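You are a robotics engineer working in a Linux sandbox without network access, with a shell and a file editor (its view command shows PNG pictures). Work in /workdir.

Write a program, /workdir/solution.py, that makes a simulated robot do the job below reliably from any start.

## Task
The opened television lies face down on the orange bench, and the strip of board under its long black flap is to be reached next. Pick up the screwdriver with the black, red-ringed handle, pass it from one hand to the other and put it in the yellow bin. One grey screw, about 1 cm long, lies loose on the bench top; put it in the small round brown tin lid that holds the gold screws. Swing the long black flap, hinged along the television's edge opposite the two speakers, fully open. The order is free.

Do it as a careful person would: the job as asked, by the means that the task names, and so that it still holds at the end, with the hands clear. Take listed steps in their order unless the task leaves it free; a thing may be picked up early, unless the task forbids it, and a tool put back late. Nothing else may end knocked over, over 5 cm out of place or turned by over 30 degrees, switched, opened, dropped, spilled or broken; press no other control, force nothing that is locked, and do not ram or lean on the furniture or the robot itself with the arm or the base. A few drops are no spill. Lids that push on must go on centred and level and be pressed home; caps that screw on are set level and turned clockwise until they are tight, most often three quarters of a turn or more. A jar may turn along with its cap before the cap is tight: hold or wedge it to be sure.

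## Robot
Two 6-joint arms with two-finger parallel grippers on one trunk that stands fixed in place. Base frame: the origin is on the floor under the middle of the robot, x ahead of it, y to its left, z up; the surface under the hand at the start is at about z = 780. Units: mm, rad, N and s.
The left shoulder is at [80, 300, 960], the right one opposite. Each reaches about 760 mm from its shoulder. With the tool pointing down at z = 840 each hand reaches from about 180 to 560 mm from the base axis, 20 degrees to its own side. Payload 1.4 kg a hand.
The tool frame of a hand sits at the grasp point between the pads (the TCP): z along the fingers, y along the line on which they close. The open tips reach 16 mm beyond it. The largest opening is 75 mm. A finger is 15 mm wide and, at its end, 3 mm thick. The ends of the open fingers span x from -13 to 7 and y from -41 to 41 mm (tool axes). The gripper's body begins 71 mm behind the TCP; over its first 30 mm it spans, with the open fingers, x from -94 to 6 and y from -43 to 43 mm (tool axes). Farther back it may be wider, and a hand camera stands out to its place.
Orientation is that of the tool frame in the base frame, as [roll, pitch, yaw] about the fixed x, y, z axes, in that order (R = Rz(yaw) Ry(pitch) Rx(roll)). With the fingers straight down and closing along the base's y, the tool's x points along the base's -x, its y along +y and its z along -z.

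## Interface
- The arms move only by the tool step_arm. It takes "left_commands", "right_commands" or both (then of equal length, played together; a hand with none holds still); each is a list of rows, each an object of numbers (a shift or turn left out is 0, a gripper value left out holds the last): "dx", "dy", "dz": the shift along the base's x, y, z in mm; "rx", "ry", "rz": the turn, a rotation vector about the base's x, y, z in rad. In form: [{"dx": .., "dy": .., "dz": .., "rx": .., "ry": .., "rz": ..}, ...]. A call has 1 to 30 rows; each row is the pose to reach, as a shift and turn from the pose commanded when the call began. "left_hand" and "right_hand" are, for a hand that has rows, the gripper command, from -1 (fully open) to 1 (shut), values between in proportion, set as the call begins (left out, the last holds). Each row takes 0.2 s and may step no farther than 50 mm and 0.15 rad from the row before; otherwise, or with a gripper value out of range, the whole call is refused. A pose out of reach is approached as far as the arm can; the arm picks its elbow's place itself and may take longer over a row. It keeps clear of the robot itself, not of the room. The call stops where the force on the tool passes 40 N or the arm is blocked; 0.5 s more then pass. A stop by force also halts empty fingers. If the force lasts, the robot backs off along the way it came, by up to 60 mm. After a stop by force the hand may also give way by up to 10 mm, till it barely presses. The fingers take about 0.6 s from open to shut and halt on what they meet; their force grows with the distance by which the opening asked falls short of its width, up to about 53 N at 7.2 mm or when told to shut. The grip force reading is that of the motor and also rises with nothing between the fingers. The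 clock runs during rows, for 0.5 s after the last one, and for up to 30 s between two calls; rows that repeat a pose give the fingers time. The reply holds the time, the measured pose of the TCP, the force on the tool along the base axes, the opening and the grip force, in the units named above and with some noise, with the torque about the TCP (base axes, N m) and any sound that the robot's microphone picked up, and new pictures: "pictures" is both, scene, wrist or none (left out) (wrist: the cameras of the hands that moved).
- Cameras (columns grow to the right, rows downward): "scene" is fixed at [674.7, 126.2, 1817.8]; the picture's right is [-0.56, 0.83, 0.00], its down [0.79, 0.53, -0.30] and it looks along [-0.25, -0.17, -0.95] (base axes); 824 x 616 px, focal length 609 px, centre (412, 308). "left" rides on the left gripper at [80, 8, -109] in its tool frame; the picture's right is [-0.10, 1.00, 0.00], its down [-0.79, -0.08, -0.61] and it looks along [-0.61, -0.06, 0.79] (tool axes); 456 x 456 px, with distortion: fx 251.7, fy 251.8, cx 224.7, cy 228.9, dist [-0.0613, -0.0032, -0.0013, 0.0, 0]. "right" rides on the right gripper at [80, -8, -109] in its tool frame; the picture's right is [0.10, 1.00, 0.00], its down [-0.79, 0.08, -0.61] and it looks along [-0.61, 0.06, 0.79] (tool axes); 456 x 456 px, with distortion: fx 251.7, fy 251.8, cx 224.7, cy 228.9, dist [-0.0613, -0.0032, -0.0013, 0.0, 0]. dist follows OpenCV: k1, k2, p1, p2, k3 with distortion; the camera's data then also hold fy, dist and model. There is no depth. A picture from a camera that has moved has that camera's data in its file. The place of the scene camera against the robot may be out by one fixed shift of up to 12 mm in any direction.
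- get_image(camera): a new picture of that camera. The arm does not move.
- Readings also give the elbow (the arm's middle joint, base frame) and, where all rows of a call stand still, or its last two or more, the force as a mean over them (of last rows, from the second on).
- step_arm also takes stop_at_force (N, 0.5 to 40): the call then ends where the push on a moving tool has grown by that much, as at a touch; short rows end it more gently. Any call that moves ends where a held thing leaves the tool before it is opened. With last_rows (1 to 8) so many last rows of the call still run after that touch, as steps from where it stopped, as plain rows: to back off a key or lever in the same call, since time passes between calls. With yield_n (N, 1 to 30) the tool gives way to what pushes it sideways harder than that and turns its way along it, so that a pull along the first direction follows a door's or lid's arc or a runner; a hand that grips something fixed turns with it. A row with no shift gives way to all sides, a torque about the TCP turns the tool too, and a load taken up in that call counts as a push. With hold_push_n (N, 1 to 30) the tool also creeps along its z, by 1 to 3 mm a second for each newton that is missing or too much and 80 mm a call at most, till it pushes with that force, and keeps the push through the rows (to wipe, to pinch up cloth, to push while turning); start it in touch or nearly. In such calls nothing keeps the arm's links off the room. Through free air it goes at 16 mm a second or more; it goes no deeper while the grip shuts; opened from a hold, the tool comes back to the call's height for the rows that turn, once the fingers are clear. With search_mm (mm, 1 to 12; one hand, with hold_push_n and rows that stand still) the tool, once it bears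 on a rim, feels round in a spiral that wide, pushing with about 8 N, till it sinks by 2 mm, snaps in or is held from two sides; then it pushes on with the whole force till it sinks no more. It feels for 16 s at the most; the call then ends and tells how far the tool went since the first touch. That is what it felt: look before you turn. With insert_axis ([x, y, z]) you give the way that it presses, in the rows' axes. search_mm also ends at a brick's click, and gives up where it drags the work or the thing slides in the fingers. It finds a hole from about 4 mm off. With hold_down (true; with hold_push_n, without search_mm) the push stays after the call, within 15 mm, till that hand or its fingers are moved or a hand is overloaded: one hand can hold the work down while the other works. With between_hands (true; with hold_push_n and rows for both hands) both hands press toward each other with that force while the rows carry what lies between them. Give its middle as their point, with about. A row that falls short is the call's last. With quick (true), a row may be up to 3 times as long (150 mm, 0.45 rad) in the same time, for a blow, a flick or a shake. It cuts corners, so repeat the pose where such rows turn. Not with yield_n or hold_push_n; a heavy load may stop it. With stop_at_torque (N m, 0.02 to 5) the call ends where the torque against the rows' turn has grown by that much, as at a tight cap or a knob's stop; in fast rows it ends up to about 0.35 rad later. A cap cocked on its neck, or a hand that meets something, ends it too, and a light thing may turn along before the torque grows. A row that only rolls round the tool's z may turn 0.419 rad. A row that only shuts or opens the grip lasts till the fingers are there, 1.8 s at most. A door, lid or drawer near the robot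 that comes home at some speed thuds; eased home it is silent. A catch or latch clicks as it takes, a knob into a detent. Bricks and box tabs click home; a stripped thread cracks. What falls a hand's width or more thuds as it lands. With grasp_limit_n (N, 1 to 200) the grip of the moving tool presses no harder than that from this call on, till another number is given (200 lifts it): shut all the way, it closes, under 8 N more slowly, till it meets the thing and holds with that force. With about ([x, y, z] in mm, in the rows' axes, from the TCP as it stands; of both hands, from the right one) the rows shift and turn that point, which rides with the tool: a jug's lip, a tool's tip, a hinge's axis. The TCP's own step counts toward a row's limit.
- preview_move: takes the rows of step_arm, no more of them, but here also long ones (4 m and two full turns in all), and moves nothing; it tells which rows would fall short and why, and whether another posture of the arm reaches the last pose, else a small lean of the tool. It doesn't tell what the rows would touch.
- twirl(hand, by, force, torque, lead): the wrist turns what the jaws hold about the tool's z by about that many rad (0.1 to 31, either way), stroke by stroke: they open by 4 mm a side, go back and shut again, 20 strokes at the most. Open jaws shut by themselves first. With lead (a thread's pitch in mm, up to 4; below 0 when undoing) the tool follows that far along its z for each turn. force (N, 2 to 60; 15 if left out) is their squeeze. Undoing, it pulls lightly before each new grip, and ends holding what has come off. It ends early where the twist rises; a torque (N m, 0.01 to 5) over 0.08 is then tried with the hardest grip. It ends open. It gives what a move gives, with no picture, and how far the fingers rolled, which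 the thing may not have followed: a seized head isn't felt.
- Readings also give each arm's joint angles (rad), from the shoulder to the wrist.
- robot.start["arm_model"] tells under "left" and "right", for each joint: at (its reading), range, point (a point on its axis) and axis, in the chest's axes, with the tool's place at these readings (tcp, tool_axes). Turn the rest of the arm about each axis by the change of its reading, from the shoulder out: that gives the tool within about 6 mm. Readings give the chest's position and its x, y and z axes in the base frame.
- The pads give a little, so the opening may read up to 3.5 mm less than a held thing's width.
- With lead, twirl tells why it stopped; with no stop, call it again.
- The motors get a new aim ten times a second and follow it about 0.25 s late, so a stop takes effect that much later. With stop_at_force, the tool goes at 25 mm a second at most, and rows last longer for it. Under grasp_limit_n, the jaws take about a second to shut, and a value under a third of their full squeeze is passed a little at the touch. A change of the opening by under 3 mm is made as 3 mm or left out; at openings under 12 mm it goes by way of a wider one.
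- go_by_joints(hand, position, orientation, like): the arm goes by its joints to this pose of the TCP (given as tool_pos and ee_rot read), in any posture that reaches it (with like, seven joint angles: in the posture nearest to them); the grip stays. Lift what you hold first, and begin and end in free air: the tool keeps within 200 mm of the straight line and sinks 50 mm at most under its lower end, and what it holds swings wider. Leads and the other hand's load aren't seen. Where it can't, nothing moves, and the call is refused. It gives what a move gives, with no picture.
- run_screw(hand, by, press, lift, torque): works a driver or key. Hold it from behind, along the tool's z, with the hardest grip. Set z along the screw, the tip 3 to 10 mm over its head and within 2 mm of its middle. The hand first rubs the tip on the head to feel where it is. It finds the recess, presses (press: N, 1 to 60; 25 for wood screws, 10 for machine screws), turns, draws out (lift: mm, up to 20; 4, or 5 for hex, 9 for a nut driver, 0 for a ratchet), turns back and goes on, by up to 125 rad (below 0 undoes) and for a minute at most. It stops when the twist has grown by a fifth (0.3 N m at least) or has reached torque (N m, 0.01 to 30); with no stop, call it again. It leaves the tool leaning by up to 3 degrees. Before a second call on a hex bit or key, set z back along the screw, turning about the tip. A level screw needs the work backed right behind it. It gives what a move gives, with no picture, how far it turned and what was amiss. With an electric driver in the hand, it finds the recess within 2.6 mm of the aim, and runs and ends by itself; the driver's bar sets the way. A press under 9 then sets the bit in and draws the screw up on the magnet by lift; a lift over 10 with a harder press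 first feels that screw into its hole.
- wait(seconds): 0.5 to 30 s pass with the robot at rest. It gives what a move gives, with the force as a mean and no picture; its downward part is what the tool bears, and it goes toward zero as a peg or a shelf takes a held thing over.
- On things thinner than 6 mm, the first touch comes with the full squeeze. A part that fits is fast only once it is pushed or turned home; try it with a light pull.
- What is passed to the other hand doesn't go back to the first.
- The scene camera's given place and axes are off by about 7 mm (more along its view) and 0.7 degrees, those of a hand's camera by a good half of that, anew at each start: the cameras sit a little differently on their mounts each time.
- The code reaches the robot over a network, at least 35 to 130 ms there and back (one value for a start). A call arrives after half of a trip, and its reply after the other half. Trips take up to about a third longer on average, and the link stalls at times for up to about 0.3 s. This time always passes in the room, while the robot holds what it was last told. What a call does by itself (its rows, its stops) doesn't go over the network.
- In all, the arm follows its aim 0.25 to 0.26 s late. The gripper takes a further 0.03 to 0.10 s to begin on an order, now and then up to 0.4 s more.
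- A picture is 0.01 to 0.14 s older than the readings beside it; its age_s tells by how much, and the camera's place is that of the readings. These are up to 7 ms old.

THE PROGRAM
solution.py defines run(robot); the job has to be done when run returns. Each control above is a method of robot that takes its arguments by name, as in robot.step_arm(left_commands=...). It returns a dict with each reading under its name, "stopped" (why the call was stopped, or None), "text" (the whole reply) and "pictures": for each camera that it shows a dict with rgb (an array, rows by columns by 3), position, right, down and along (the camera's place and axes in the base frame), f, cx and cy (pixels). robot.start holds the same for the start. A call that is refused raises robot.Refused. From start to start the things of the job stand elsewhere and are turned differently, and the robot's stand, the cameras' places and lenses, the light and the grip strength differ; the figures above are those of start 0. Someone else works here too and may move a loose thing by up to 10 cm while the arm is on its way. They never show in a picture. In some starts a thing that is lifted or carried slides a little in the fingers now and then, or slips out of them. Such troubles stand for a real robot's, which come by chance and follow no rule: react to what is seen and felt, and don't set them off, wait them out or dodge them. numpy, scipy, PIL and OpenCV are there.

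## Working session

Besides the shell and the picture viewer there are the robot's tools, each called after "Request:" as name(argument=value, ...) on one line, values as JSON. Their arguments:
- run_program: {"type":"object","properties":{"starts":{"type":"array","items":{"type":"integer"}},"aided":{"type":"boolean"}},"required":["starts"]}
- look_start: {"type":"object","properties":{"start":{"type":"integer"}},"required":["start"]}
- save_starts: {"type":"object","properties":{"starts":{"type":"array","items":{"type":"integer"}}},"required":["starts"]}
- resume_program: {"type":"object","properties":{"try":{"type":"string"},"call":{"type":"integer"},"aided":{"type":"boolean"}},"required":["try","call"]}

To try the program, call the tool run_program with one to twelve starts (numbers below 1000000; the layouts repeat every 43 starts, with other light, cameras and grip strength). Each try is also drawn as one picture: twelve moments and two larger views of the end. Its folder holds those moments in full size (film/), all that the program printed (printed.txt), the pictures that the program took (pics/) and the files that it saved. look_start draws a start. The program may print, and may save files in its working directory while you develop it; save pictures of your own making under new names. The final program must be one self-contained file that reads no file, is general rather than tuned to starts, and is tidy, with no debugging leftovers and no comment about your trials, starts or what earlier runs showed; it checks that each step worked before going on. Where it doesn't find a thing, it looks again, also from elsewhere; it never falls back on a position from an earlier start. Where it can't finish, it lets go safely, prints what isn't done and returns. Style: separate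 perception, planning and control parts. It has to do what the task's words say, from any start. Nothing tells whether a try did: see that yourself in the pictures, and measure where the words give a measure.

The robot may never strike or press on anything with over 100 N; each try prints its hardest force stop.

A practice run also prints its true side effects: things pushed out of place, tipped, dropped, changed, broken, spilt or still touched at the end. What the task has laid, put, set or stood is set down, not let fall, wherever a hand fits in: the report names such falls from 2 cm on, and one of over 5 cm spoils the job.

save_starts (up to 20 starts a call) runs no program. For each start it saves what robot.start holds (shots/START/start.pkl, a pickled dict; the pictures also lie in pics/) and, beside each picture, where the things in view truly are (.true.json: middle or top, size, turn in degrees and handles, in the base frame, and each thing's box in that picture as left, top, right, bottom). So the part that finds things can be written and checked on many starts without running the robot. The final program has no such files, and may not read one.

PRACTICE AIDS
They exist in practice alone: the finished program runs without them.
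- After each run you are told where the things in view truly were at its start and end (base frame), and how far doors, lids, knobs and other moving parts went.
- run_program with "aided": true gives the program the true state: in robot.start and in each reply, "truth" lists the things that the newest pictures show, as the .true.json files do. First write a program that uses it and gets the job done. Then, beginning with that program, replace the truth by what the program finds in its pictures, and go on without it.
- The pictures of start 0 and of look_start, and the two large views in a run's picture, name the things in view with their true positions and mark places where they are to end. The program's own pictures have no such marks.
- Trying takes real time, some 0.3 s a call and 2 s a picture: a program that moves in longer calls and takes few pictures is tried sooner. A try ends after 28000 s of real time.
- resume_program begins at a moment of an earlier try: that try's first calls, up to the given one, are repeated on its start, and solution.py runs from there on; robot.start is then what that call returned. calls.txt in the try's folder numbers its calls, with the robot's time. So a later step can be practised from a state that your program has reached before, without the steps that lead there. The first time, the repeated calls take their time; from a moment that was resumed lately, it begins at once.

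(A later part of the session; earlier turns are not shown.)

```bash
cd /workdir; cat src/f_job.py
```

```text
# =================================================================================================
# The job
# =================================================================================================

def note(*words):
    print(*words)


class Step:
    """A part of the job. Each attempt goes on from whatever state the last one left."""

    UNDONE: str
    ATTEMPTS = 8
    MOVED = 12.0                # a thing found this far from its known place has been moved

    def __init__(self, rig, layout):
        self.rig, self.layout = rig, layout
        self.left, self.right = rig.arms
        self.failures = 0

    def attempt(self):
        raise NotImplementedError

    def run(self):
        """Whether the step got done. The hands end empty either way."""
        while self.failures < self.ATTEMPTS:
            if succeeds(self.attempt):
                return True
            self.failures += 1
            succeeds(self.recover)
        for arm in self.rig.arms:
            if arm.holding:
                succeeds(self.let_go, arm)
        return False

    def recover(self):
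        for arm in self.rig.arms:
            if not arm.holding:
                if arm.shut:
                    arm.grip(15)
                if arm.pose.tip[2] < SAFE_Z - 6:
                    self.back_off(arm, 30)
                self.rise(arm)

    def resting_pose(self, arm):
        """A tool pose in which the load lies on a free spot."""
        return arm.pose

    def let_go(self, arm):
        """Sets the load down on a free spot, or failing that on whatever is beneath it."""
        succeeds(lambda: self.travel(arm, self.resting_pose(arm).shifted(15 * UP), LADEN_Z))
        arm.touch_down(arm.pose.tip[2] - BENCH_Z + 10)
        arm.grip(arm.opening + 12)
        self.rise(arm)

    def back_off(self, arm, distance):
        arm.move(arm.pose.shifted(-distance * arm.pose.R[:, 2]), 50, learn=False)

    def rise(self, arm, height=SAFE_Z):
        if arm.pose.tip[2] < height - 6:
            arm.move(arm.pose.at_height(height), 90)

    def travel(self, arm, goal, height=SAFE_Z):
        self.rise(arm, height)
        arm.move(goal.at_height(max(height, goal.tip[2])))
        if goal.tip[2] < height - 1:
            arm.move(goal, 90)

    def hover(self, arm, point, turn=0.0, height=SAFE_Z):
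        """Takes a picture with the fingers above `point`."""
        height = max(height, LADEN_Z) if arm.load else height
        self.travel(arm, hover_pose(arm, np.array([*point[:2], height]), turn * DEG), height)
        return arm.look()

    def park(self, arm):
        side = 1 if arm is self.left else -1
        pose = Pose(np.array([260.0, side * 470, 990]), hand_axes(side * 40 * DEG))
        if np.linalg.norm(arm.pose.p - pose.p) > 30:
            self.travel(arm, pose)

    def bench_row(self, depth):
        """Points to hover over, along the bare part of the bench, `depth` mm behind its front."""
        return [(self.rig.map.front + depth, y) for y in (-40, -140, -240, -340)]

    def fresh_angle(self):
        """A turn of the hand that differs from attempt to attempt, to see things from elsewhere."""
        return (0, 35, -35)[self.failures % 3]

    def looks(self, arm, points):
        """Views one after the other: the scene camera's, then the hand's from above the points."""
        yield self.rig.look()
        for point in points:
            yield self.hover(arm, point, self.fresh_angle())

    def update_flap(self, scene):
        self.layout.flap = Flap.aligned(scene, Flap().find(scene, self.layout.flap) or self.layout.flap)

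    def update_bin(self, view):
        pose = Bin().find(view, self.layout.bin)
        if pose is not None:
            self.layout.bin = pose
        return pose is not None

    def update_lid(self, view):
        place = Lid.find(view)
        if place is not None:
            self.layout.lid = place
        return place is not None

    def seek(self, update, name):
        """Looks over the bench till `update` has found its thing."""
        points = self.bench_row(100) + self.bench_row(230)[::-1]
        if not any(map(update, self.looks(self.right, points))):
            raise Trouble(f"the {name} is nowhere to be seen")

    def check_bin_stays(self):
        before = self.layout.bin
        self.update_bin(self.rig.look())
        if np.linalg.norm(self.layout.bin.p - before.p) > self.MOVED:
            raise Trouble("the bin has been moved")


class Survey(Step):
    """Ties both hands' cameras to the map and finds the large things."""

    UNDONE = "the bench could not be surveyed, so nothing is done"
    ATTEMPTS = 3
    SPOTS = {"left": [(450, 250, 0), (450, 120, 45), (560, 200, -15), (470, 50, 60)],
             "right": [(490, -40, -10), (420, -20, 15), (520, -120, 25), (430, -100, -35)]}

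    def attempt(self):
        for arm in self.rig.arms:
            self.park(arm)
        self.rig.look()
        for arm in self.rig.arms:
            if arm.side not in self.rig.map.calibrated:
                for x, y, turn in self.SPOTS[arm.side]:
                    self.hover(arm, (x, y), turn, SAFE_Z + 20)
                self.rig.map.calibrate(arm.side)
                self.park(arm)
        scene = self.rig.look()
        self.layout.flap = Flap.aligned(scene, Flap().find(scene) or self.seek_flap(scene))
        if not self.update_bin(scene):
            self.seek(self.update_bin, "bin")
        self.update_lid(scene)
        note('layout', self.layout.flap.p, self.layout.bin.p, self.layout.lid, self.left.error / DEG, self.right.error / DEG)

    def seek_flap(self, scene):
        views = [self.hover(self.left, (610, y), self.fresh_angle(), SAFE_Z + 90) for y in (170, 370)]
        self.park(self.left)
        views.append(scene)
        sighting = Flap().fit(views, Flap().all_guesses(views))
        if sighting.clarity < Flap.LEAST_CLARITY / 2:
            raise Trouble("the flap is nowhere to be seen")
        return sighting.pose


class ScrewStep(Step):
    UNDONE = "the grey screw is not in the tin lid"
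    ATTEMPTS = 10
    OPENING, RELEASE = 20, 13
    OVER_GOLD = 8               # the fingers stay this far over the lid's floor, clear of its screws
    CARRY_Z = BENCH_Z + 28

    def __init__(self, rig, layout):
        super().__init__(rig, layout)
        self.arm = self.right
        self.tried = []                 # the places of the specks that the hand went for
        self.taken_at = None            # the tool pose in which it was last picked up

    def attempt(self):
        if self.layout.lid is None:
            self.seek(self.update_lid, "lid")
        if not self.arm.holding:
            if self.taken_at and self.is_in_lid():
                return
            self.pick(self.search())
        self.put()
        if not self.is_in_lid():
            raise Trouble("the screw is not seen in the lid")

    def search(self):
        """The likeliest speck on the bench. Doubtful ones get a closer look from two sides."""
        rows = [self.bench_row(50), self.bench_row(160)[::-1], self.bench_row(260)]
        views = [self.hover(self.arm, point, self.fresh_angle())
                 for row in rows[:2 + self.failures % 2] for point in row]
        scene = self.rig.look()
        self.update_flap(self.rig.map.views_of("scene")[0])
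        self.update_bin(scene)
        self.update_lid(scene)
        best, visited = self.likeliest(views), []
        while best.merit < Speck.SURE and len(visited) < 4 and not self.count_near(best, visited):
            visited.append(best.place)
            views += [self.hover(self.arm, best.place + aside * Y_AXIS, turn)
                      for aside, turn in ((-35, -30), (35, 30))]
            best = self.likeliest(views)
        if best.merit < Speck.LIKELY / (1 + self.failures / 3):
            raise Trouble("the screw is nowhere to be seen")
        return best

    def likeliest(self, views):
        specks = Screw.specks(views, Area(self.rig.map.front, 720, -540, 80, 1.0),
                              [self.layout.bin.apply(Bin.corners)], self.layout.on_open_bench)
        note('specks', *[f"{s.place.round()} s{s.strength:.3f} v{s.views} r{s.relief:.2f} {s.merit:.3f};" for s in sorted(specks, key=lambda s: -s.merit)[:3]])
        return max(specks, key=lambda speck: speck.merit * 0.6 ** self.count_near(speck, self.tried))

    @staticmethod
    def count_near(speck, places):
        return sum(np.linalg.norm((speck.place - place)[:2]) < 6 for place in places)

    def pick(self, speck):
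        arm, layout = self.arm, self.layout
        place = np.array([*speck.place[:2], BENCH_Z + Screw.HEAD_HEIGHT])
        self.tried.append(place)
        grasp = best_pose(arm, pinch_options(arm, place - UP, self.OPENING, 4), Body(self.OPENING),
                          layout.blocks(), layout.bin_walls())
        note('grasp', grasp.tip, grasp.R[:, 2], grasp.yaw / DEG, Body(self.OPENING).clearance(grasp, layout.blocks()))
        arm.grip(self.OPENING)
        self.travel(arm, grasp.at_height(SAFE_Z))
        self.check_bin_stays()
        arm.move(grasp.shifted(50 * UP), 90)
        for height, reach in ((22, 8), (10, 5)):
            seen, strength = Screw.spot(arm.look(), place, reach)
            note('aim', arm.pose.tip, seen, round(strength, 3))
            if strength < 0.3 * speck.strength:
                raise Trouble("the screw is not where it was seen")
            grasp, place = grasp.shifted(seen - place), seen
            arm.move(grasp.shifted(height * UP), 60)
        if not arm.touch_down(20, grasp.tip):
            raise Trouble("the fingers did not find the bench")
        note('in tool', arm.pose.local(place), 'lowest', arm.pose.tip[2] + Body(self.OPENING).lowest(arm.pose.R))
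        arm.look(register=False)
        if self.failures:               # it may lie on its side by now, lower than it stood
            arm.grip(self.RELEASE)
            arm.nudge(-3 * UP)
        arm.grip(0)
        note('opening', arm.opening)
        if not (arm.holding and arm.opening < Screw.LENGTH):
            arm.grip(self.OPENING)
            raise Trouble("the fingers shut beside the screw")
        self.taken_at = arm.pose
        arm.move(arm.pose.shifted(22 * UP), 40, learn=False)

    def put(self):
        arm, layout = self.arm, self.layout
        self.update_bin(self.rig.look())
        body = Body(self.RELEASE)
        options = pinch_options(arm, layout.lid + (self.OVER_GOLD + 2) * UP, self.RELEASE, 2)
        release = best_pose(arm, options, body, layout.blocks(with_lid=False), layout.bin_walls())
        height = travel_height(body, arm.pose, release, layout.blocks(), self.CARRY_Z)
        note('release', release.tip, release.R[:, 2], release.yaw / DEG, height)
        self.travel(arm, release.at_height(height), height)
        self.check_bin_stays()
        for rise in (16, 7):
            if not arm.holding:
                raise Trouble("the screw has slipped out")
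            expected, layout.lid = layout.lid, None
            if not self.update_lid(arm.look()) or np.linalg.norm(layout.lid - expected) > 2 * self.MOVED:
                raise Trouble("the lid is not where it was seen")
            note('lid', layout.lid, Lid.last, arm.opening)
            release = release.shifted(layout.lid - expected)
            arm.move(release.shifted(rise * UP), 50)
        arm.creep(release.tip, -UP, arm.TOUCH_STEP)
        note('at', arm.pose.tip - release.tip)
        arm.look(register=False)
        if not arm.holding or np.linalg.norm(arm.pose.tip - release.tip) > 7:
            raise Trouble("the screw did not get down into the lid")
        arm.grip(self.RELEASE)
        arm.move(arm.pose.shifted(40 * UP), 50)

    def is_in_lid(self):
        for turn in (None, 30, -30):
            if turn is None and np.linalg.norm(self.arm.pose.tip - self.layout.lid) < 70:
                view = self.arm.look()
            else:
                view = self.hover(self.arm, self.layout.lid, turn or 0)
            if self.update_lid(view):
                strength = Lid.greyness(view, self.layout.lid)
                note('grey in lid', round(strength, 3))
                if strength > Lid.LEAST_GREYNESS:
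                    return True
        return False

    def resting_pose(self, arm):
        return self.taken_at


class ScrewdriverStep(Step):
    """The left hand picks it up by one end of its handle, and the right hand takes the other."""

    UNDONE = "the screwdriver is not in the yellow bin"
    OPENING, TAKING, RELEASE = 34, 42, 28
    BUTT, WAIST, NECK = 16, 44, 70      # places to hold it, from its butt
    LYING = [10, 10, 3, 10, 3]          # how far its pose may be off (see Screwdriver.fit)
    HELD = [8, 1.5, 5, 1.5, 15]
    OFFERED = [4, 4, 4, 3, 3]

    def __init__(self, rig, layout):
        super().__init__(rig, layout)
        self.held = None                # its pose in the frame of the tool that holds it
        self.passed = False

    def attempt(self):
        if not (self.left.holding or self.right.holding):
            arm = self.right if self.passed else self.left
            pose = self.locate(arm)
            if self.passed and self.is_in_bin(pose):
                return
            self.pick(arm, pose)
        if self.left.holding and self.held.R[0, 0] < 0:
            self.let_go(self.left)
            raise Trouble("the screwdriver had to be turned round")
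        if self.left.holding:
            self.hand_over()
        self.park(self.left)
        self.put()
        pose = self.spot(self.right.look())
        if pose is None or not self.is_in_bin(pose):
            raise Trouble("the screwdriver is not seen in the bin")

    def is_in_bin(self, pose):
        note('lies', self.layout.bin.local(pose.apply([[0, 0, 0], [Screwdriver.LENGTH, 0, 0]])).ravel())
        return self.layout.in_bin(pose.apply([[5, 0, 0], [Screwdriver.HANDLE, 0, 0]])).all()

    def spot(self, view):
        """Its pose, if this view shows it lying on the television or on the bench."""
        for floor in (Layout.TELEVISION_TOP, BENCH_Z):
            pose = Screwdriver.find(view, floor + Screwdriver.RADIUS)
            if pose is not None:
                middle = pose.apply(self.WAIST * X_AXIS)
                ray = middle - view.pose.p
                rise = self.layout.floor_at(middle) + Screwdriver.RADIUS - middle[2]
                return pose.shifted(ray * rise / ray[2])
        return None

    def locate(self, arm):
        """Its pose as the hand's camera sees it."""
        for other in self.rig.arms:
            self.park(other)
        scene = self.rig.look()
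        self.update_flap(scene)
        self.update_bin(scene)
        self.update_lid(scene)
        rough = self.spot(scene)
        points = [rough.apply(self.WAIST * X_AXIS) + 20 * X_AXIS] if rough else []
        points += [self.layout.flap.apply([across, -220, 0]) for across in (-220, -110)]
        if arm is self.right:
            points += [self.layout.bin.p] + self.bench_row(100) + self.bench_row(230)[::-1]
        for point in points:
            pose = self.spot(self.hover(arm, point, self.fresh_angle()))
            if pose is not None:
                return pose
        raise Trouble("the screwdriver is nowhere to be seen")

    def hold(self, arm, held):
        self.held = held
        arm.load = [held.apply(piece) for piece in Screwdriver.PIECES]

    def clasp(self, arm, pose):
        """Shuts the fingers on the handle, which comes to lie midway between them."""
        held = arm.pose.inverse() @ pose
        arm.grip(0)
        note('  clasp', held.p, arm.opening)
        if not Screwdriver.THINNEST - min(self.failures, 3) < arm.opening < 2.5 * Screwdriver.RADIUS:
            arm.grip(self.TAKING)
            raise Trouble("the fingers missed the screwdriver's handle")
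        self.hold(arm, Screwdriver.pose(held.p * [1, 0, 1], held.R[:, 0] * [1, 0, 1]))

    def inspect(self, arm):
        """Looks how it sits in the fingers."""
        seen = Screwdriver.track(arm.look(register=False).from_tool(), self.held, self.HELD)
        note('  inspect', arm.opening, self.held.p, seen and (seen.p, seen.R[:, 0] * 57.3, Screwdriver.last))
        if not arm.holding:
            raise Trouble("the screwdriver has slipped out")
        self.hold(arm, seen or self.held)

    def pick(self, arm, pose):
        stations = {1: self.NECK, -1: self.WAIST} if self.passed else {1: self.BUTT, -1: self.NECK}
        grasp = best_pose(arm, handle_options(arm, pose, stations), Body(self.OPENING),
                          self.layout.blocks())
        note('sd', pose.p, pose.yaw / DEG, 'grasp', grasp.tip, grasp.R[:, 2], grasp.yaw / DEG)
        arm.grip(self.OPENING)
        self.travel(arm, grasp.at_height(SAFE_Z))
        views = []
        for rise in (35, 10):
            views.append(arm.look())
            seen = Screwdriver.track(views[-1], pose, self.LYING)
            if seen is None or np.linalg.norm(seen.p - pose.p) > self.MOVED:
                raise Trouble("the screwdriver is not where it was seen")
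            seen = Screwdriver.fit(views, seen, self.LYING)
            note('  seen', seen.p, seen.yaw / DEG, seen.R[2, 0] / DEG)
            grasp, pose = seen @ pose.inverse() @ grasp, seen
            arm.move(grasp.shifted(rise * UP), 60)
        arm.creep(grasp.tip, -UP, 3)
        note('  at', arm.pose.tip - grasp.tip)
        if arm.pose.tip[2] > grasp.tip[2] + 4:
            raise Trouble("the fingers did not get down beside the screwdriver")
        self.clasp(arm, pose)
        arm.move(arm.pose.shifted(30 * UP), 50)
        self.inspect(arm)

    def hand_over(self):
        giver, taker = self.left, self.right
        if not taker.holding:
            plan = Handover.plan(giver, taker, self.layout, self.held, self.NECK)
            height = travel_height(Body(giver.opening, giver.load), giver.pose, plan.giver,
                                   self.layout.blocks(), plan.giver.tip[2])
            note('handover', plan.giver.tip, plan.giver.R[:, 2], plan.taker_axes[:, 2], height)
            self.travel(giver, plan.giver, height)
            self.inspect(giver)
            try:
                self.take(self.NECK, plan.taker_axes)
            except Trouble:
                self.back_off(taker, 60)
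                self.park(taker)
                raise
        self.passed = True
        giver.grip(self.OPENING)
        self.back_off(giver, 60)

    def take(self, station, axes):
        giver, taker = self.left, self.right
        offered = giver.pose @ self.held
        depth = 10 + 3 * min(self.failures, 2)
        taker.grip(self.TAKING)
        self.travel(taker, handle_grasp(offered, station, axes, -55))
        for beyond in (-18, depth, depth):
            pose = Screwdriver.track(taker.look(register=False), offered, self.OFFERED)
            note('  offered', offered.p, pose and (pose.p - offered.p, pose.R[:, 0] * 57.3, Screwdriver.last))
            if pose is None or not giver.holding:
                raise Trouble("the right hand does not see the screwdriver in the left")
            taker.settle(handle_grasp(pose, station, axes, beyond), 2.5)
        self.clasp(taker, pose)

    def plan_release(self):
        arm, layout = self.right, self.layout
        body = Body(self.RELEASE, arm.load)
        release = best_pose(arm, bin_options(arm, layout.bin, self.held, body), body, layout.blocks())
        note('release', release.tip, release.R[:, 2], release.yaw / DEG, body.clearance(release, layout.blocks()))
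        return release, max(BENCH_Z + Bin.HEIGHT + 20 - body.lowest(release.R), arm.pose.tip[2])

    def get_over_bin(self):
        """Follows the bin till the hand's camera sees it where it is expected."""
        arm, layout = self.right, self.layout
        self.update_bin(self.rig.look())
        for _ in range(3):
            release, height = self.plan_release()
            self.travel(arm, release.at_height(height), max(height, LADEN_Z))
            self.inspect(arm)
            expected, views = layout.bin, [arm.look(), self.rig.look()]
            sighting = Bin().fit(views, [expected] + Bin().all_guesses(views))
            note('bin', expected.p, expected.yaw / DEG, sighting.pose.p, sighting.pose.yaw / DEG, sighting.clarity, sighting.seen)
            if sighting.clarity < Bin.LEAST_CLARITY:
                self.seek(self.update_bin, "bin")
                continue
            layout.bin = sighting.pose
            if np.linalg.norm(layout.bin.p - expected.p) < self.MOVED:
                return
        raise Trouble("the bin is not where it was seen")

    def put(self):
        arm = self.right
        self.inspect(arm)
        self.get_over_bin()
        release, height = self.plan_release()
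        arm.move(release.at_height(height), 60)
        arm.move(release.shifted(12 * UP), 60)
        arm.touch_down(24)
        note('set down', arm.pose.tip - release.tip, (arm.pose @ self.held).p)
        if not arm.holding or arm.pose.tip[2] > release.tip[2] + 15:
            raise Trouble("the screwdriver did not get down into the bin")
        arm.grip(self.RELEASE)
        self.rise(arm)

    def resting_pose(self, arm):
        body = Body(self.OPENING, arm.load)
        options = resting_options(arm, self.layout.free_spots(), self.held, body)
        return best_pose(arm, options, body, self.layout.blocks())


class FlapStep(Step):
    """The left hand lies on its side; its lower fingertip slips under the flap and sweeps it round."""

    UNDONE = "the flap is not fully open"
    ATTEMPTS = 4
    OPENING = 24
    STATION = 50                        # along the hinge, clear of the ribbon cable
    RADIUS = 22
    BACK = Layout.TELEVISION_TOP - Flap.HINGE_Z
    ENTRIES = (7.5, 6.0, 9.0, 7.5)      # heights over the television's back, one for each attempt

    def __init__(self, rig, layout):
        super().__init__(rig, layout)
        self.arm = self.left
        self.level = 0.0                # how much higher the television is than it was seen
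        self.touched = False

    def attempt(self):
        if not self.touched:
            self.locate()
        self.feel_level()
        try:
            self.slip_under()
            self.sweep()
        finally:
            self.back_off(self.arm, 30)
            self.rise(self.arm)
        if not Flap.is_open([self.hover(self.arm, self.layout.flap.apply([15, 0, 0]))], self.layout.flap):
            raise Trouble("the flap is not seen open")

    def locate(self):
        for arm in self.rig.arms:
            self.park(arm)
        scene = self.rig.look()
        self.update_flap(scene)
        rough = self.layout.flap
        views = [self.hover(self.arm, rough.apply([-30, along, 0])) for along in (-90, 110)]
        sighting = Flap().fit(views + [scene], [rough])
        note('flap', self.layout.flap.p, rough.p, '->', sighting.pose.p, sighting.pose.yaw / DEG, sighting.clarity, sighting.seen)
        self.layout.flap = Flap.aligned(scene, sighting.pose)

    def hook(self, across, height):
        """The tool pose with the lower fingertip at this place beside the hinge."""
        flap = self.layout.flap
        axes = hand_axes(flap.yaw - 90 * DEG, 0, 45 * DEG)
        fingertip = flap.apply([across, self.STATION, height + self.level])
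        return Pose.of_tip(fingertip + axes[:, 1] * (self.OPENING / 2 + 1.2), axes)

    def fingertip(self):
        """Where the lower fingertip is, in the flap's axes, from its place on the hinge."""
        return (self.arm.pose.tip - self.hook(0, 0).tip) @ self.layout.flap.R

    def feel_level(self):
        arm = self.arm
        arm.grip(self.OPENING)
        self.travel(arm, self.hook(-58, self.BACK + 30))
        arm.look()
        arm.move(self.hook(-58, self.BACK + 12), 40)
        if not arm.touch_down(22):
            raise Trouble("the finger did not find the television's back")
        arm.look()
        excess = self.fingertip()[2] - 1 - self.BACK
        note('level', excess, self.fingertip())
        if abs(excess) > 6:
            raise Trouble("the finger stopped short of the television's back")
        self.level += excess

    def slip_under(self):
        arm, outward = self.arm, self.layout.flap.R[:, 0]
        height = self.BACK + self.ENTRIES[self.failures]
        arm.move(self.hook(-54, height), 40)
        arm.creep(self.hook(-40, height).tip, outward, 4)
        arm.look()
        note('in', self.fingertip(), arm.force)
        if not arm.creep(self.hook(-self.RADIUS, height).tip, outward, 3):
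            raise Trouble("the finger did not get under the flap")

    def sweep(self):
        """Goes round the hinge, then straight down till the flap's stop holds the finger back."""
        self.touched, angle, stalls, track = True, -np.inf, 0, []
        for _ in range(40):
            x, _, z = now = self.fingertip()
            before, angle = angle, np.arctan2(z, -x)
            stalls = stalls + 1 if angle - before < 2 * DEG else 0
            track.append(f"{angle / DEG:.0f}/{np.hypot(x, z):.0f}")
            if angle > Flap.OPEN - 11 * DEG and stalls >= 2:
                note('arc', *track)
                return
            if angle > Flap.OPEN + 33 * DEG or stalls > 7:
                break
            ahead = Flap.across(angle + 13 * DEG, self.RADIUS + 3 * ramp(angle / DEG, 50, 110))
            if angle < 120 * DEG:
                self.arm.nudge(self.layout.flap.R @ (ahead - now))
            else:
                stalls += not succeeds(self.arm.nudge, -3 * UP)
        note('arc', *track)
        raise Trouble("the finger did not meet the flap's stop")


def run(robot):
    rig, layout = Rig(robot), Layout()
    survey = Survey(rig, layout)
    undone = [survey]
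    if survey.run():
        steps = [kind(rig, layout) for kind in (ScrewStep, ScrewdriverStep, FlapStep)]
        undone = [step for step in steps if not step.run()]
    for arm in rig.arms:
        succeeds(survey.park, arm)
    for step in undone:
        print(f"Not done: {step.UNDONE}.")
    if not undone:
        print("Done.")
```

```bash
cd /workdir; cat src/c_things.py
```

```text
# =================================================================================================
# Perception: the things
# =================================================================================================

def circle(radius, z, count=24):
    return np.array([radius * heading(a) + z * UP for a in np.arange(count) * 2 * np.pi / count])


@dataclass(frozen=True)
class Sighting:
    """A pose, and what the view that shows it best makes of it."""
    pose: Pose
    clarity: float          # mean contrast along the outline, as far as that is in view
    seen: float             # share of the outline that is in view


class Shape:
    """A convex thing that lies flat and stands out by its colour."""

    corners: np.ndarray
    LEAST_CLARITY: float
    LEAST_SEEN = 0.5
    WIDTHS = (8, 4, 2)

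    def likeness(self, view):
        raise NotImplementedError

    def guesses(self, view):
        raise NotImplementedError

    def all_guesses(self, views):
        return [guess for view in views for guess in self.guesses(view)]

    def fit(self, views, guesses):
        """The best pose next to any of the guesses, from coarse to fine."""
        radius = np.linalg.norm(self.corners[:, :2], axis=1).max()
        height = guesses[0].p[2]
        images = [(view, self.likeness(view), view.free) for view in views]

        def pose(x):
            return Pose.flat([x[0], x[1], height], x[2] / radius)

        def score(x):
            corners = pose(x).apply(self.corners)
            return sum(outline.contrast(corners) for outline in outlines) / len(views)

        trials = [np.r_[guess.p[:2], guess.yaw * radius] for guess in guesses]
        for width in self.WIDTHS:
            outlines = [Outline(*image, max(1.3, width / image[0].pixel_size(guesses[0].p)))
                        for image in images]
            peaks = sorted((climb(score, x, width) for x in trials), key=lambda peak: -peak[1])
            trials = [x for x, _ in peaks[:4]]
        best = pose(trials[0])
        steps = [outline.steps(best.apply(self.corners)) for outline in outlines]
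        return Sighting(best, *max((np.mean(rise * seen) / max(seen.mean(), 0.3), seen.mean())
                                   for rise, seen in steps))

    def find(self, view, expected=None):
        """The thing's pose in a view, or None."""
        guesses = ([expected] if expected else []) + self.guesses(view)
        if not guesses:
            return None
        sighting = self.fit([view], guesses)
        good = sighting.clarity > self.LEAST_CLARITY and sighting.seen > self.LEAST_SEEN
        return sighting.pose if good else None


def stands_out(view, likeness, area, z, inside, around, yaws=(0.0,)):
    """The pose at which the points `inside` most exceed all groups of points `around` but one."""
    image = blurred(view.sample(likeness, area.points(z)), 1.0)

    def mean_at(points, yaw):
        cells = np.round(points[:, :2] @ rotation(UP * yaw)[:2, :2].T / area.step).astype(int)
        half = abs(cells).max(0)
        kernel = np.zeros(2 * half + 1, np.float32)
        np.add.at(kernel, tuple((cells + half).T), 1 / len(cells))
        return cv2.filter2D(image, -1, kernel, borderType=cv2.BORDER_CONSTANT)

    scores = np.array([mean_at(inside, yaw) - np.sort([mean_at(g, yaw) for g in around], 0)[-2]
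                       for yaw in yaws])
    turn, row, column = np.unravel_index(scores.argmax(), scores.shape)
    return area.point(row, column, z), yaws[turn]


class Bin(Shape):
    """Its x runs along its length, towards the low end."""

    HALF_LENGTH, HALF_WIDTH, HEIGHT, WALL = 88, 62, 75, 3
    LEAST_CLARITY = 0.35
    WIDTHS = (20, 8, 3)
    corners = np.vstack([grid([-88, 0, 88], [-62, 0, 62], [0, 55]),
                         grid([-88, -36, 16, 68], [-62, 0, 62], [75])])

    def likeness(self, view):
        """Yellow, with the hole filled that its label leaves."""
        yellow = view.colours.yellow
        solid = ndimage.binary_fill_holes(cv2.dilate(np.uint8(yellow > 0.5), disc(2)))
        return np.maximum(yellow, cv2.erode(np.uint8(solid), disc(3)))

    def guesses(self, view):
        count, _, boxes, middles = cv2.connectedComponentsWithStats(view.yellow_patches)
        if count < 2:
            return []
        places = view.on_plane(middles[1:], BENCH_Z + self.HEIGHT / 2)
        sizes = boxes[1:, cv2.CC_STAT_AREA] * view.pixel_size(places) ** 2 * WORKSPACE.holds(places)
        x, y, _ = places[sizes.argmax()]
        turns = np.arange(12) * 30 * DEG
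        return [Pose.flat([x, y, BENCH_Z], yaw) for yaw in turns] if sizes.max() > 5000 else []

    def find(self, view, expected=None):
        """An arm may hide part of it, so a pose far from the expected one must cover more yellow."""
        pose = super().find(view, expected)
        if pose is None or expected is None or np.linalg.norm(pose.p - expected.p) < 8:
            return pose
        new, old = ((view.outline([p.apply(self.corners)], 2) & view.yellow_patches).sum()
                    for p in (pose, expected))
        return pose if new > 1.02 * old else expected


class Lid:
    """Known by the two circles of its rim and its floor; on bare wood its colour tells little."""

    RADIUS, HEIGHT = 25, 9
    FLOOR_Z = BENCH_Z + 1
    RANGE = Area(290, 760, -580, 80, 1.25)
    LEAST_ROUNDNESS = 0.4
    LEAST_GREYNESS = 0.22

    @classmethod
    def roundness(cls, view, area, z, radius):
        """For each place, how well the edges in the plane `z` follow a circle about it."""
        points = area.points(z)
        image = view.sample(np.log(view.rgb.astype(np.float32) + 15), points)
        down, across = np.gradient(blurred(image, 0.7), area.step, axis=(0, 1))
        edges = ((down + 1j * across) ** 2).sum(2) / ((down ** 2 + across ** 2).sum(2) + 0.06 ** 2)
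        edges *= cv2.erode(view.sample(view.free, points), disc(2))
        half = int((radius + 4) / area.step)
        x, y = np.mgrid[-half:half + 1, -half:half + 1] * area.step
        ring = np.exp(-(np.hypot(x, y) - radius) ** 2 / 2)
        kernel = ring / ring.sum() * np.exp(2j * np.arctan2(y, x))
        return sum(cv2.filter2D(part(edges), -1, part(kernel)) for part in (np.real, np.imag))

    @classmethod
    def rate(cls, view, area):
        colours = view.colours
        brown = band(colours.hue, 15, 70, 5) * band(colours.saturation, 0.12, 0.85, 0.08)
        brown = blurred(view.sample(brown * (1 - colours.orange * (colours.hue < 22)),
                                    area.points(cls.FLOOR_Z)), 10 / area.step)
        rim = cls.roundness(view, area, BENCH_Z + cls.HEIGHT, cls.RADIUS - 0.5)
        floor = cls.roundness(view, area, cls.FLOOR_Z, cls.RADIUS - 0.5)
        return (rim + floor) / 2 * ramp(brown, 0.1, 0.4)

    @classmethod
    def find(cls, view, area=RANGE):
        """The middle of the lid's floor, or None."""
        for _ in range(2):
            rating = cls.rate(view, area)
            place = area.point(*np.unravel_index(rating.argmax(), rating.shape), cls.FLOOR_Z)
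            area = Area.around(place, 40, 0.7)
        cls.last = rating.max()
        return place if rating.max() > cls.LEAST_ROUNDNESS else None

    @classmethod
    def greyness(cls, view, place):
        """How much the greyest spot in the lid stands out from its brown, its gold and its shade."""
        points = Area.around(place, cls.RADIUS + 5, 0.5).points(cls.FLOOR_Z + 4)
        inside = np.linalg.norm((points - place)[..., :2], axis=-1) < cls.RADIUS - 3
        inside &= cv2.erode(view.sample(view.free, points), disc(5)) > 0
        if not inside.any():
            return 0.0
        image = blurred(view.sample(view.rgb.astype(np.float32), points), 2)
        red, green, blue = np.log(image[inside] + 12).T
        grey = blue - red - 0.4 * np.maximum(np.median(green) - green, 0)
        return float(grey.max() - np.median(grey))


class Flap(Shape):
    """Its origin is the middle of the hinge, its y the hinge's axis; x points off the television."""

    HALF_LENGTH, WIDTH = 160, 31
    SIDE = -273                 # the y of the television's right side
    HINGE_Z = BENCH_Z + 24
    SHUT, OPEN = 15 * DEG, 145 * DEG
    LEAST_CLARITY = 0.25
    LEAST_SEEN = 0.35

    def __init__(self, angle=SHUT):
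        self.corners = np.array([self.across(angle, radius) + y * Y_AXIS for radius in (0, self.WIDTH)
                                 for y in np.linspace(-self.HALF_LENGTH, self.HALF_LENGTH, 5)])

    @staticmethod
    def across(angle, radius):
        return radius * np.array([-np.cos(angle), 0, np.sin(angle)])

    @classmethod
    def aligned(cls, view, pose):
        """The pose slid along the hinge till the television's grey side is where the view has it."""
        slides = np.arange(-70, 71)
        points = pose.apply(grid(np.arange(-280, -20, 4), cls.SIDE + slides, [-5]))
        colour = view.sample(view.colours.saturation, points.reshape(-1, len(slides), 3)).mean(0)
        fall = -ndimage.gaussian_filter1d(colour, 2, order=1)
        return pose.shifted(pose.R[:, 1] * slides[fall.argmax()] * (fall.max() > 0.03))

    @classmethod
    def is_open(cls, views, pose):
        """When open, it hides the cloth that lies behind the television."""
        points = pose.apply([[cls.across(cls.OPEN, radius) + y * Y_AXIS for y in range(-150, 151, 5)]
                             for radius in (20, 23, 26)])
        seen = sum(view.sample(view.free, points).sum() for view in views)
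        cloth = sum(view.sample(view.colours.teal * view.free, points).sum() for view in views)
        note('flap seen', seen, cloth)
        return cloth < 0.3 * seen

    def likeness(self, view):
        red, green, _ = cv2.split(blurred(view.rgb.astype(np.float32), 0.7) + 8)
        neutral = ramp(red / green, 0.65, 0.9) * ramp(-red / green, -1.6, -1.3)
        return neutral * ramp(-view.colours.brightness, -0.7, -0.45)

    def guesses(self, view):
        along = np.arange(-150, 151, 6)
        ends = [grid([-8, 0, 8], side * np.array([168, 174])) for side in (-1, 1)]
        sides = [grid([u], half) for u in (-34, 26) for half in np.split(along[1:], 2)]
        place, yaw = stands_out(view, self.likeness(view) * view.free, Area(450, 830, -150, 640, 3.0),
                                self.HINGE_Z + 4, grid([-8, 0, 8], along), ends + sides,
                                np.arange(-24, 25, 3) * DEG)
        hinge = place + heading(yaw) * self.WIDTH / 2
        return [Pose.flat([*hinge[:2], self.HINGE_Z], yaw)]


class Screwdriver:
    """Known by the red rings of its black handle. Its x runs from the butt to the tip."""

    LENGTH, HANDLE, RADIUS = 129, 89, 9.5
    THINNEST = 13                       # of the parts of the handle that give a safe hold
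    RINGS = np.array([2.0, 32.5, 55.0, 87.5])
    RING_RADII = np.array([8.0, 7.7, 5.3, 5.6])
    RING_FACES = np.array([0, 0, 0, 1.06])      # red that faces the tip, against red that faces outward
    BLACK = np.array([12.0, 22.0, 43.0, 66.0, 76.0])
    PIECES = [grid([0, HANDLE], [-9.5, 9.5], [-9.5, 9.5]), grid([HANDLE, LENGTH], [-2, 2], [-2, 2])]

    @staticmethod
    def pose(butt, direction):
        x = unit(direction)
        y = unit(np.cross(UP, x))
        return Pose(np.array(butt, float), np.array([x, y, np.cross(x, y)]).T)

    @classmethod
    def ring_pixels(cls, view, pose):
        """Where the middles of the rings' visible parts are seen."""
        axis = pose.R[:, 0]
        middles = pose.p + np.outer(cls.RINGS, axis)
        ahead = (view.pose.p - middles) @ axis
        outward = view.pose.p - middles - np.outer(ahead, axis)
        face = cls.RING_FACES * np.maximum(ahead, 0)
        shift = outward * (cls.RING_RADII * np.pi / 4)[:, None] + np.outer(1.5 * face, axis)
        return view.project(middles + shift / (np.linalg.norm(outward, axis=1) + face)[:, None])

    @staticmethod
    def red_spots(view, whole=True):
        """Column, row and length of each red spot; with `whole`, of those wholly in view."""
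        red = view.colours.red
        labels, count = ndimage.label(red > 0.3)
        hidden = cv2.dilate(1 - view.free, disc(1), borderValue=1) * whole
        index = np.arange(1, count + 1)
        sizes = ndimage.sum(red, labels, index)
        index = index[(sizes > 1) & (sizes < 1500) & (ndimage.sum(hidden, labels, index) == 0)]
        members, spots = ndimage.value_indices(labels, ignore_value=0), []
        for label in index:
            pixels, weights = np.array(members[label][::-1]), red[members[label]]
            spread = np.linalg.eigvalsh(np.cov(pixels, aweights=weights, bias=True))[1]
            spots.append([*np.average(pixels, 1, weights), np.sqrt(12 * spread + 1)])
        return np.reshape(spots, (-1, 3))

    @classmethod
    def paired(cls, view, pose, spots, reach):
        """Indices of the rings that have a red spot within `reach` mm, and those spots."""
        if not len(spots):
            return np.zeros(0, int), spots
        gaps, nearest = cKDTree(spots[:, :2]).query(cls.ring_pixels(view, pose))
        rings = np.flatnonzero(gaps * view.pixel_size(pose.p) < reach)
        return rings, spots[nearest[rings]]

    @classmethod
    def find(cls, view, height):
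        """The pose of the screwdriver if it lies level at about this height, else None.

        Of the two inner rings, the one nearer to the butt is the wider.
        """
        spots = cls.red_spots(view)
        if len(spots) < 3:
            return None
        places = view.on_plane(spots[:, :2], height + 5) - 5 * UP
        dark = ramp(-view.colours.brightness, -0.6, -0.4)
        best, least_miss = None, 2.5
        for i, j in permutations(range(len(spots)), 2):
            span = places[j] - places[i]
            spaced = 0.75 < np.linalg.norm(span) / (cls.RINGS[2] - cls.RINGS[1]) < 1.3
            if not (spaced and 0.98 < spots[i, 2] / spots[j, 2] < 1.8):
                continue
            pose = cls.pose(places[i] - unit(span) * cls.RINGS[1], span)
            if len(cls.paired(view, pose, spots, 11)[0]) < 3:
                continue
            pose = cls.fit([view], pose, [20, 20, 12, 20, 3])
            rings, seen = cls.paired(view, pose, spots, 11)
            black = view.sample(dark, pose.apply(np.outer(cls.BLACK, X_AXIS))[None], 1.0).mean()
            if len(rings) < 3 or black < 0.7:
                continue
            miss = np.linalg.norm(cls.ring_pixels(view, pose)[rings] - seen[:, :2], axis=1).mean()
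            if miss < least_miss:
                best, least_miss = pose, miss
        return best

    @classmethod
    def fit(cls, views, guess, slack, whole=True):
        """Refines a pose by the rings that the views show.

        `slack` is how far it may be off: along the guess's three axes, and by how much the
        handle's two ends may differ along its y and z.
        """
        pairs = [(view, *cls.paired(view, guess, cls.red_spots(view, whole), 11)) for view in views]

        def pose(x):
            half = np.r_[cls.HANDLE, x[3:]] / 2
            middle = x[:3] + X_AXIS * cls.HANDLE / 2
            return cls.pose(guess.apply(middle - half), guess.R @ half)

        def misses(x):
            return np.concatenate([(cls.ring_pixels(view, pose(x))[rings] - spots[:, :2]).ravel()
                                   for view, rings, spots in pairs] + [x / slack])

        return pose(optimize.least_squares(misses, np.zeros(5), loss="soft_l1").x)

    @classmethod
    def track(cls, view, guess, slack):
        """The pose near `guess`, though it may have slid lengthwise, that a view shows; or None."""
        spots, best, best_score = cls.red_spots(view, whole=False), None, 0.9
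        for slide in (0, -9, 9, -18, 18):
            pose = cls.fit([view], guess.shifted(slide * guess.R[:, 0]), slack, whole=False)
            rings, seen = cls.paired(view, pose, spots, 4)
            misses = np.linalg.norm(cls.ring_pixels(view, pose)[rings] - seen[:, :2], axis=1)
            moved = np.linalg.norm(pose.p - guess.p) + 50 * np.linalg.norm(pose.R[:, 0] - guess.R[:, 0])
            score = np.sum(1 / (1 + misses ** 2 / 9)) - moved / 40
            if score > best_score:
                best, best_score = pose, score
                cls.last = (rings, misses.round(1), round(moved, 1))
        return best


def consensus(values, weights):
    """A weighted median along the first axis; zero where nothing has weight."""
    order = np.argsort(values, 0)
    values = np.take_along_axis(values, order, 0)
    totals = np.take_along_axis(np.broadcast_to(weights, values.shape), order, 0).cumsum(0)
    middles = [np.take_along_axis(values, (totals >= share * totals[-1]).argmax(0)[None], 0)[0]
               for share in (0.4, 0.6)]
    return np.mean(middles, 0) * (totals[-1] > 0)


@dataclass(frozen=True)
class Speck:
    """A small grey spot on the bench: the screw if it stands proud, else a mark in the paint."""
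    place: np.ndarray
    strength: float
    views: int
    bare: float             # share of the bench's own colours around it
    relief: float

    LIKELY, SURE = 0.01, 0.1

    @property
    def merit(self):
        proud = band(self.place[2] - BENCH_Z, 3, 10, 1.5)
        return (self.strength * (0.1 + proud) * (0.1 + 0.9 * ramp(self.relief, 0.01, 0.06))
                * ramp(self.views, 0.5, 3) * ramp(self.bare, 0.4, 0.9))


class Screw:
    LENGTH, HEAD_HEIGHT = 10, 5
    SIZE = 2.1                  # scale of the spot that its head makes
    HEIGHTS = BENCH_Z + np.arange(-3, 13.0)

    @classmethod
    def spottiness(cls, view, area, z):
        """Round spots that are greyer, but not much lighter, than what is around them."""
        red, _, blue = cv2.split(np.log(view.rgb.astype(np.float32) + 12))
        points = area.points(z)
        grey = blurred(view.sample(blue - 1.4 * red, points), cls.SIZE / area.step)
        (xx, xy), (_, yy) = (np.gradient(slope, area.step) for slope in np.gradient(grey, area.step))
        return cls.SIZE ** 2 * (-(xx + yy) / 2 - np.hypot((xx - yy) / 2, xy))

    @classmethod
    def weight(cls, view, area, z, hiding):
        """How much a view tells about each place: nothing where it is hidden, little from afar."""
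        points = area.points(z)
        hidden = view.outline(hiding, 2) | view.yellow_patches | np.uint8(view.colours.teal > 0.5)
        free = view.sample(view.free & ~hidden, points)
        return cv2.erode(free, disc(5 / area.step)) / view.pixel_size(points) ** 2

    @classmethod
    def specks(cls, views, area, hiding, allowed, count=16):
        """The strongest spots in an area, each at the height at which the views agree on it."""
        z = BENCH_Z + 6
        weights = np.array([cls.weight(view, area, z, hiding) for view in views])
        spots = consensus(np.array([cls.spottiness(view, area, z) for view in views]), weights)
        spots *= ramp((weights > 0).sum(0), 0.5, 3) * allowed(area.points(z))
        rows, columns = np.nonzero((spots == cv2.dilate(spots, disc(5 / area.step))) & (spots > 0))
        strongest = np.argsort(-spots[rows, columns])[:count]
        return [cls.examine([view for view, w in zip(views, weights[:, row, column]) if w],
                            area.point(row, column, z))
                for row, column in zip(rows[strongest], columns[strongest])]

    @classmethod
    def spot(cls, view, expected, reach):
        """Place and strength of the strongest spot within `reach` of where the screw is expected."""
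        area = Area.around(expected, reach + 9, 0.4)
        points = area.points(expected[2])
        apart = np.linalg.norm(points - expected, axis=-1)
        spots = cls.spottiness(view, area, expected[2]) * (apart < reach)
        return points[np.unravel_index(spots.argmax(), spots.shape)], float(spots.max())

    @classmethod
    def relief(cls, views, weights, place):
        """How much more the views differ about the bench behind a spot than about that around it."""
        points, patches = Area.around(place, 20, 0.5).points(BENCH_Z), []
        for view in views:
            patch = view.sample(np.log(view.rgb.astype(np.float32) + 12), points)
            blur = np.sqrt(max(4 - view.pixel_size(place) ** 2, 0.4))
            patches.append(blurred(patch, blur) - cv2.medianBlur(np.uint8(40 * patch), 41) / 40)
        excess = []
        for view, odd in zip(views, np.linalg.norm(patches - np.median(patches, 0), axis=-1)):
            apart = np.linalg.norm(points - view.on_plane(view.project(place), BENCH_Z), axis=-1)
            excess.append(odd[apart < 2.8].mean() - np.percentile(odd[(apart > 7) & (apart < 12)], 75))
        return float(np.average(excess, weights=weights))

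    @classmethod
    def examine(cls, views, place):
        area = Area.around(place, 14, 0.5)
        weights = np.array([view.pixel_size(place) ** -2 for view in views])
        spots = np.array([[cls.spottiness(view, area, z) for z in cls.HEIGHTS] for view in views])
        spots = spots[:, :, 16:-16, 16:-16]
        stack = np.average(np.sqrt(np.maximum(spots, 0)), 0, weights)
        level, row, column = np.unravel_index(stack.argmax(), stack.shape)
        place = area.point(row + 16, column + 16, cls.HEIGHTS[level])
        around = (np.vstack([circle(7, BENCH_Z), circle(10, BENCH_Z)]) + place * [1, 1, 0])[None]
        bare = np.max([view.sample(view.colours.bench, around)[0] for view in views], 0).mean()
        strength = consensus(spots[:, level, row, column], weights)
        return Speck(place, float(strength), len(views), float(bare), cls.relief(views, weights, place))
```

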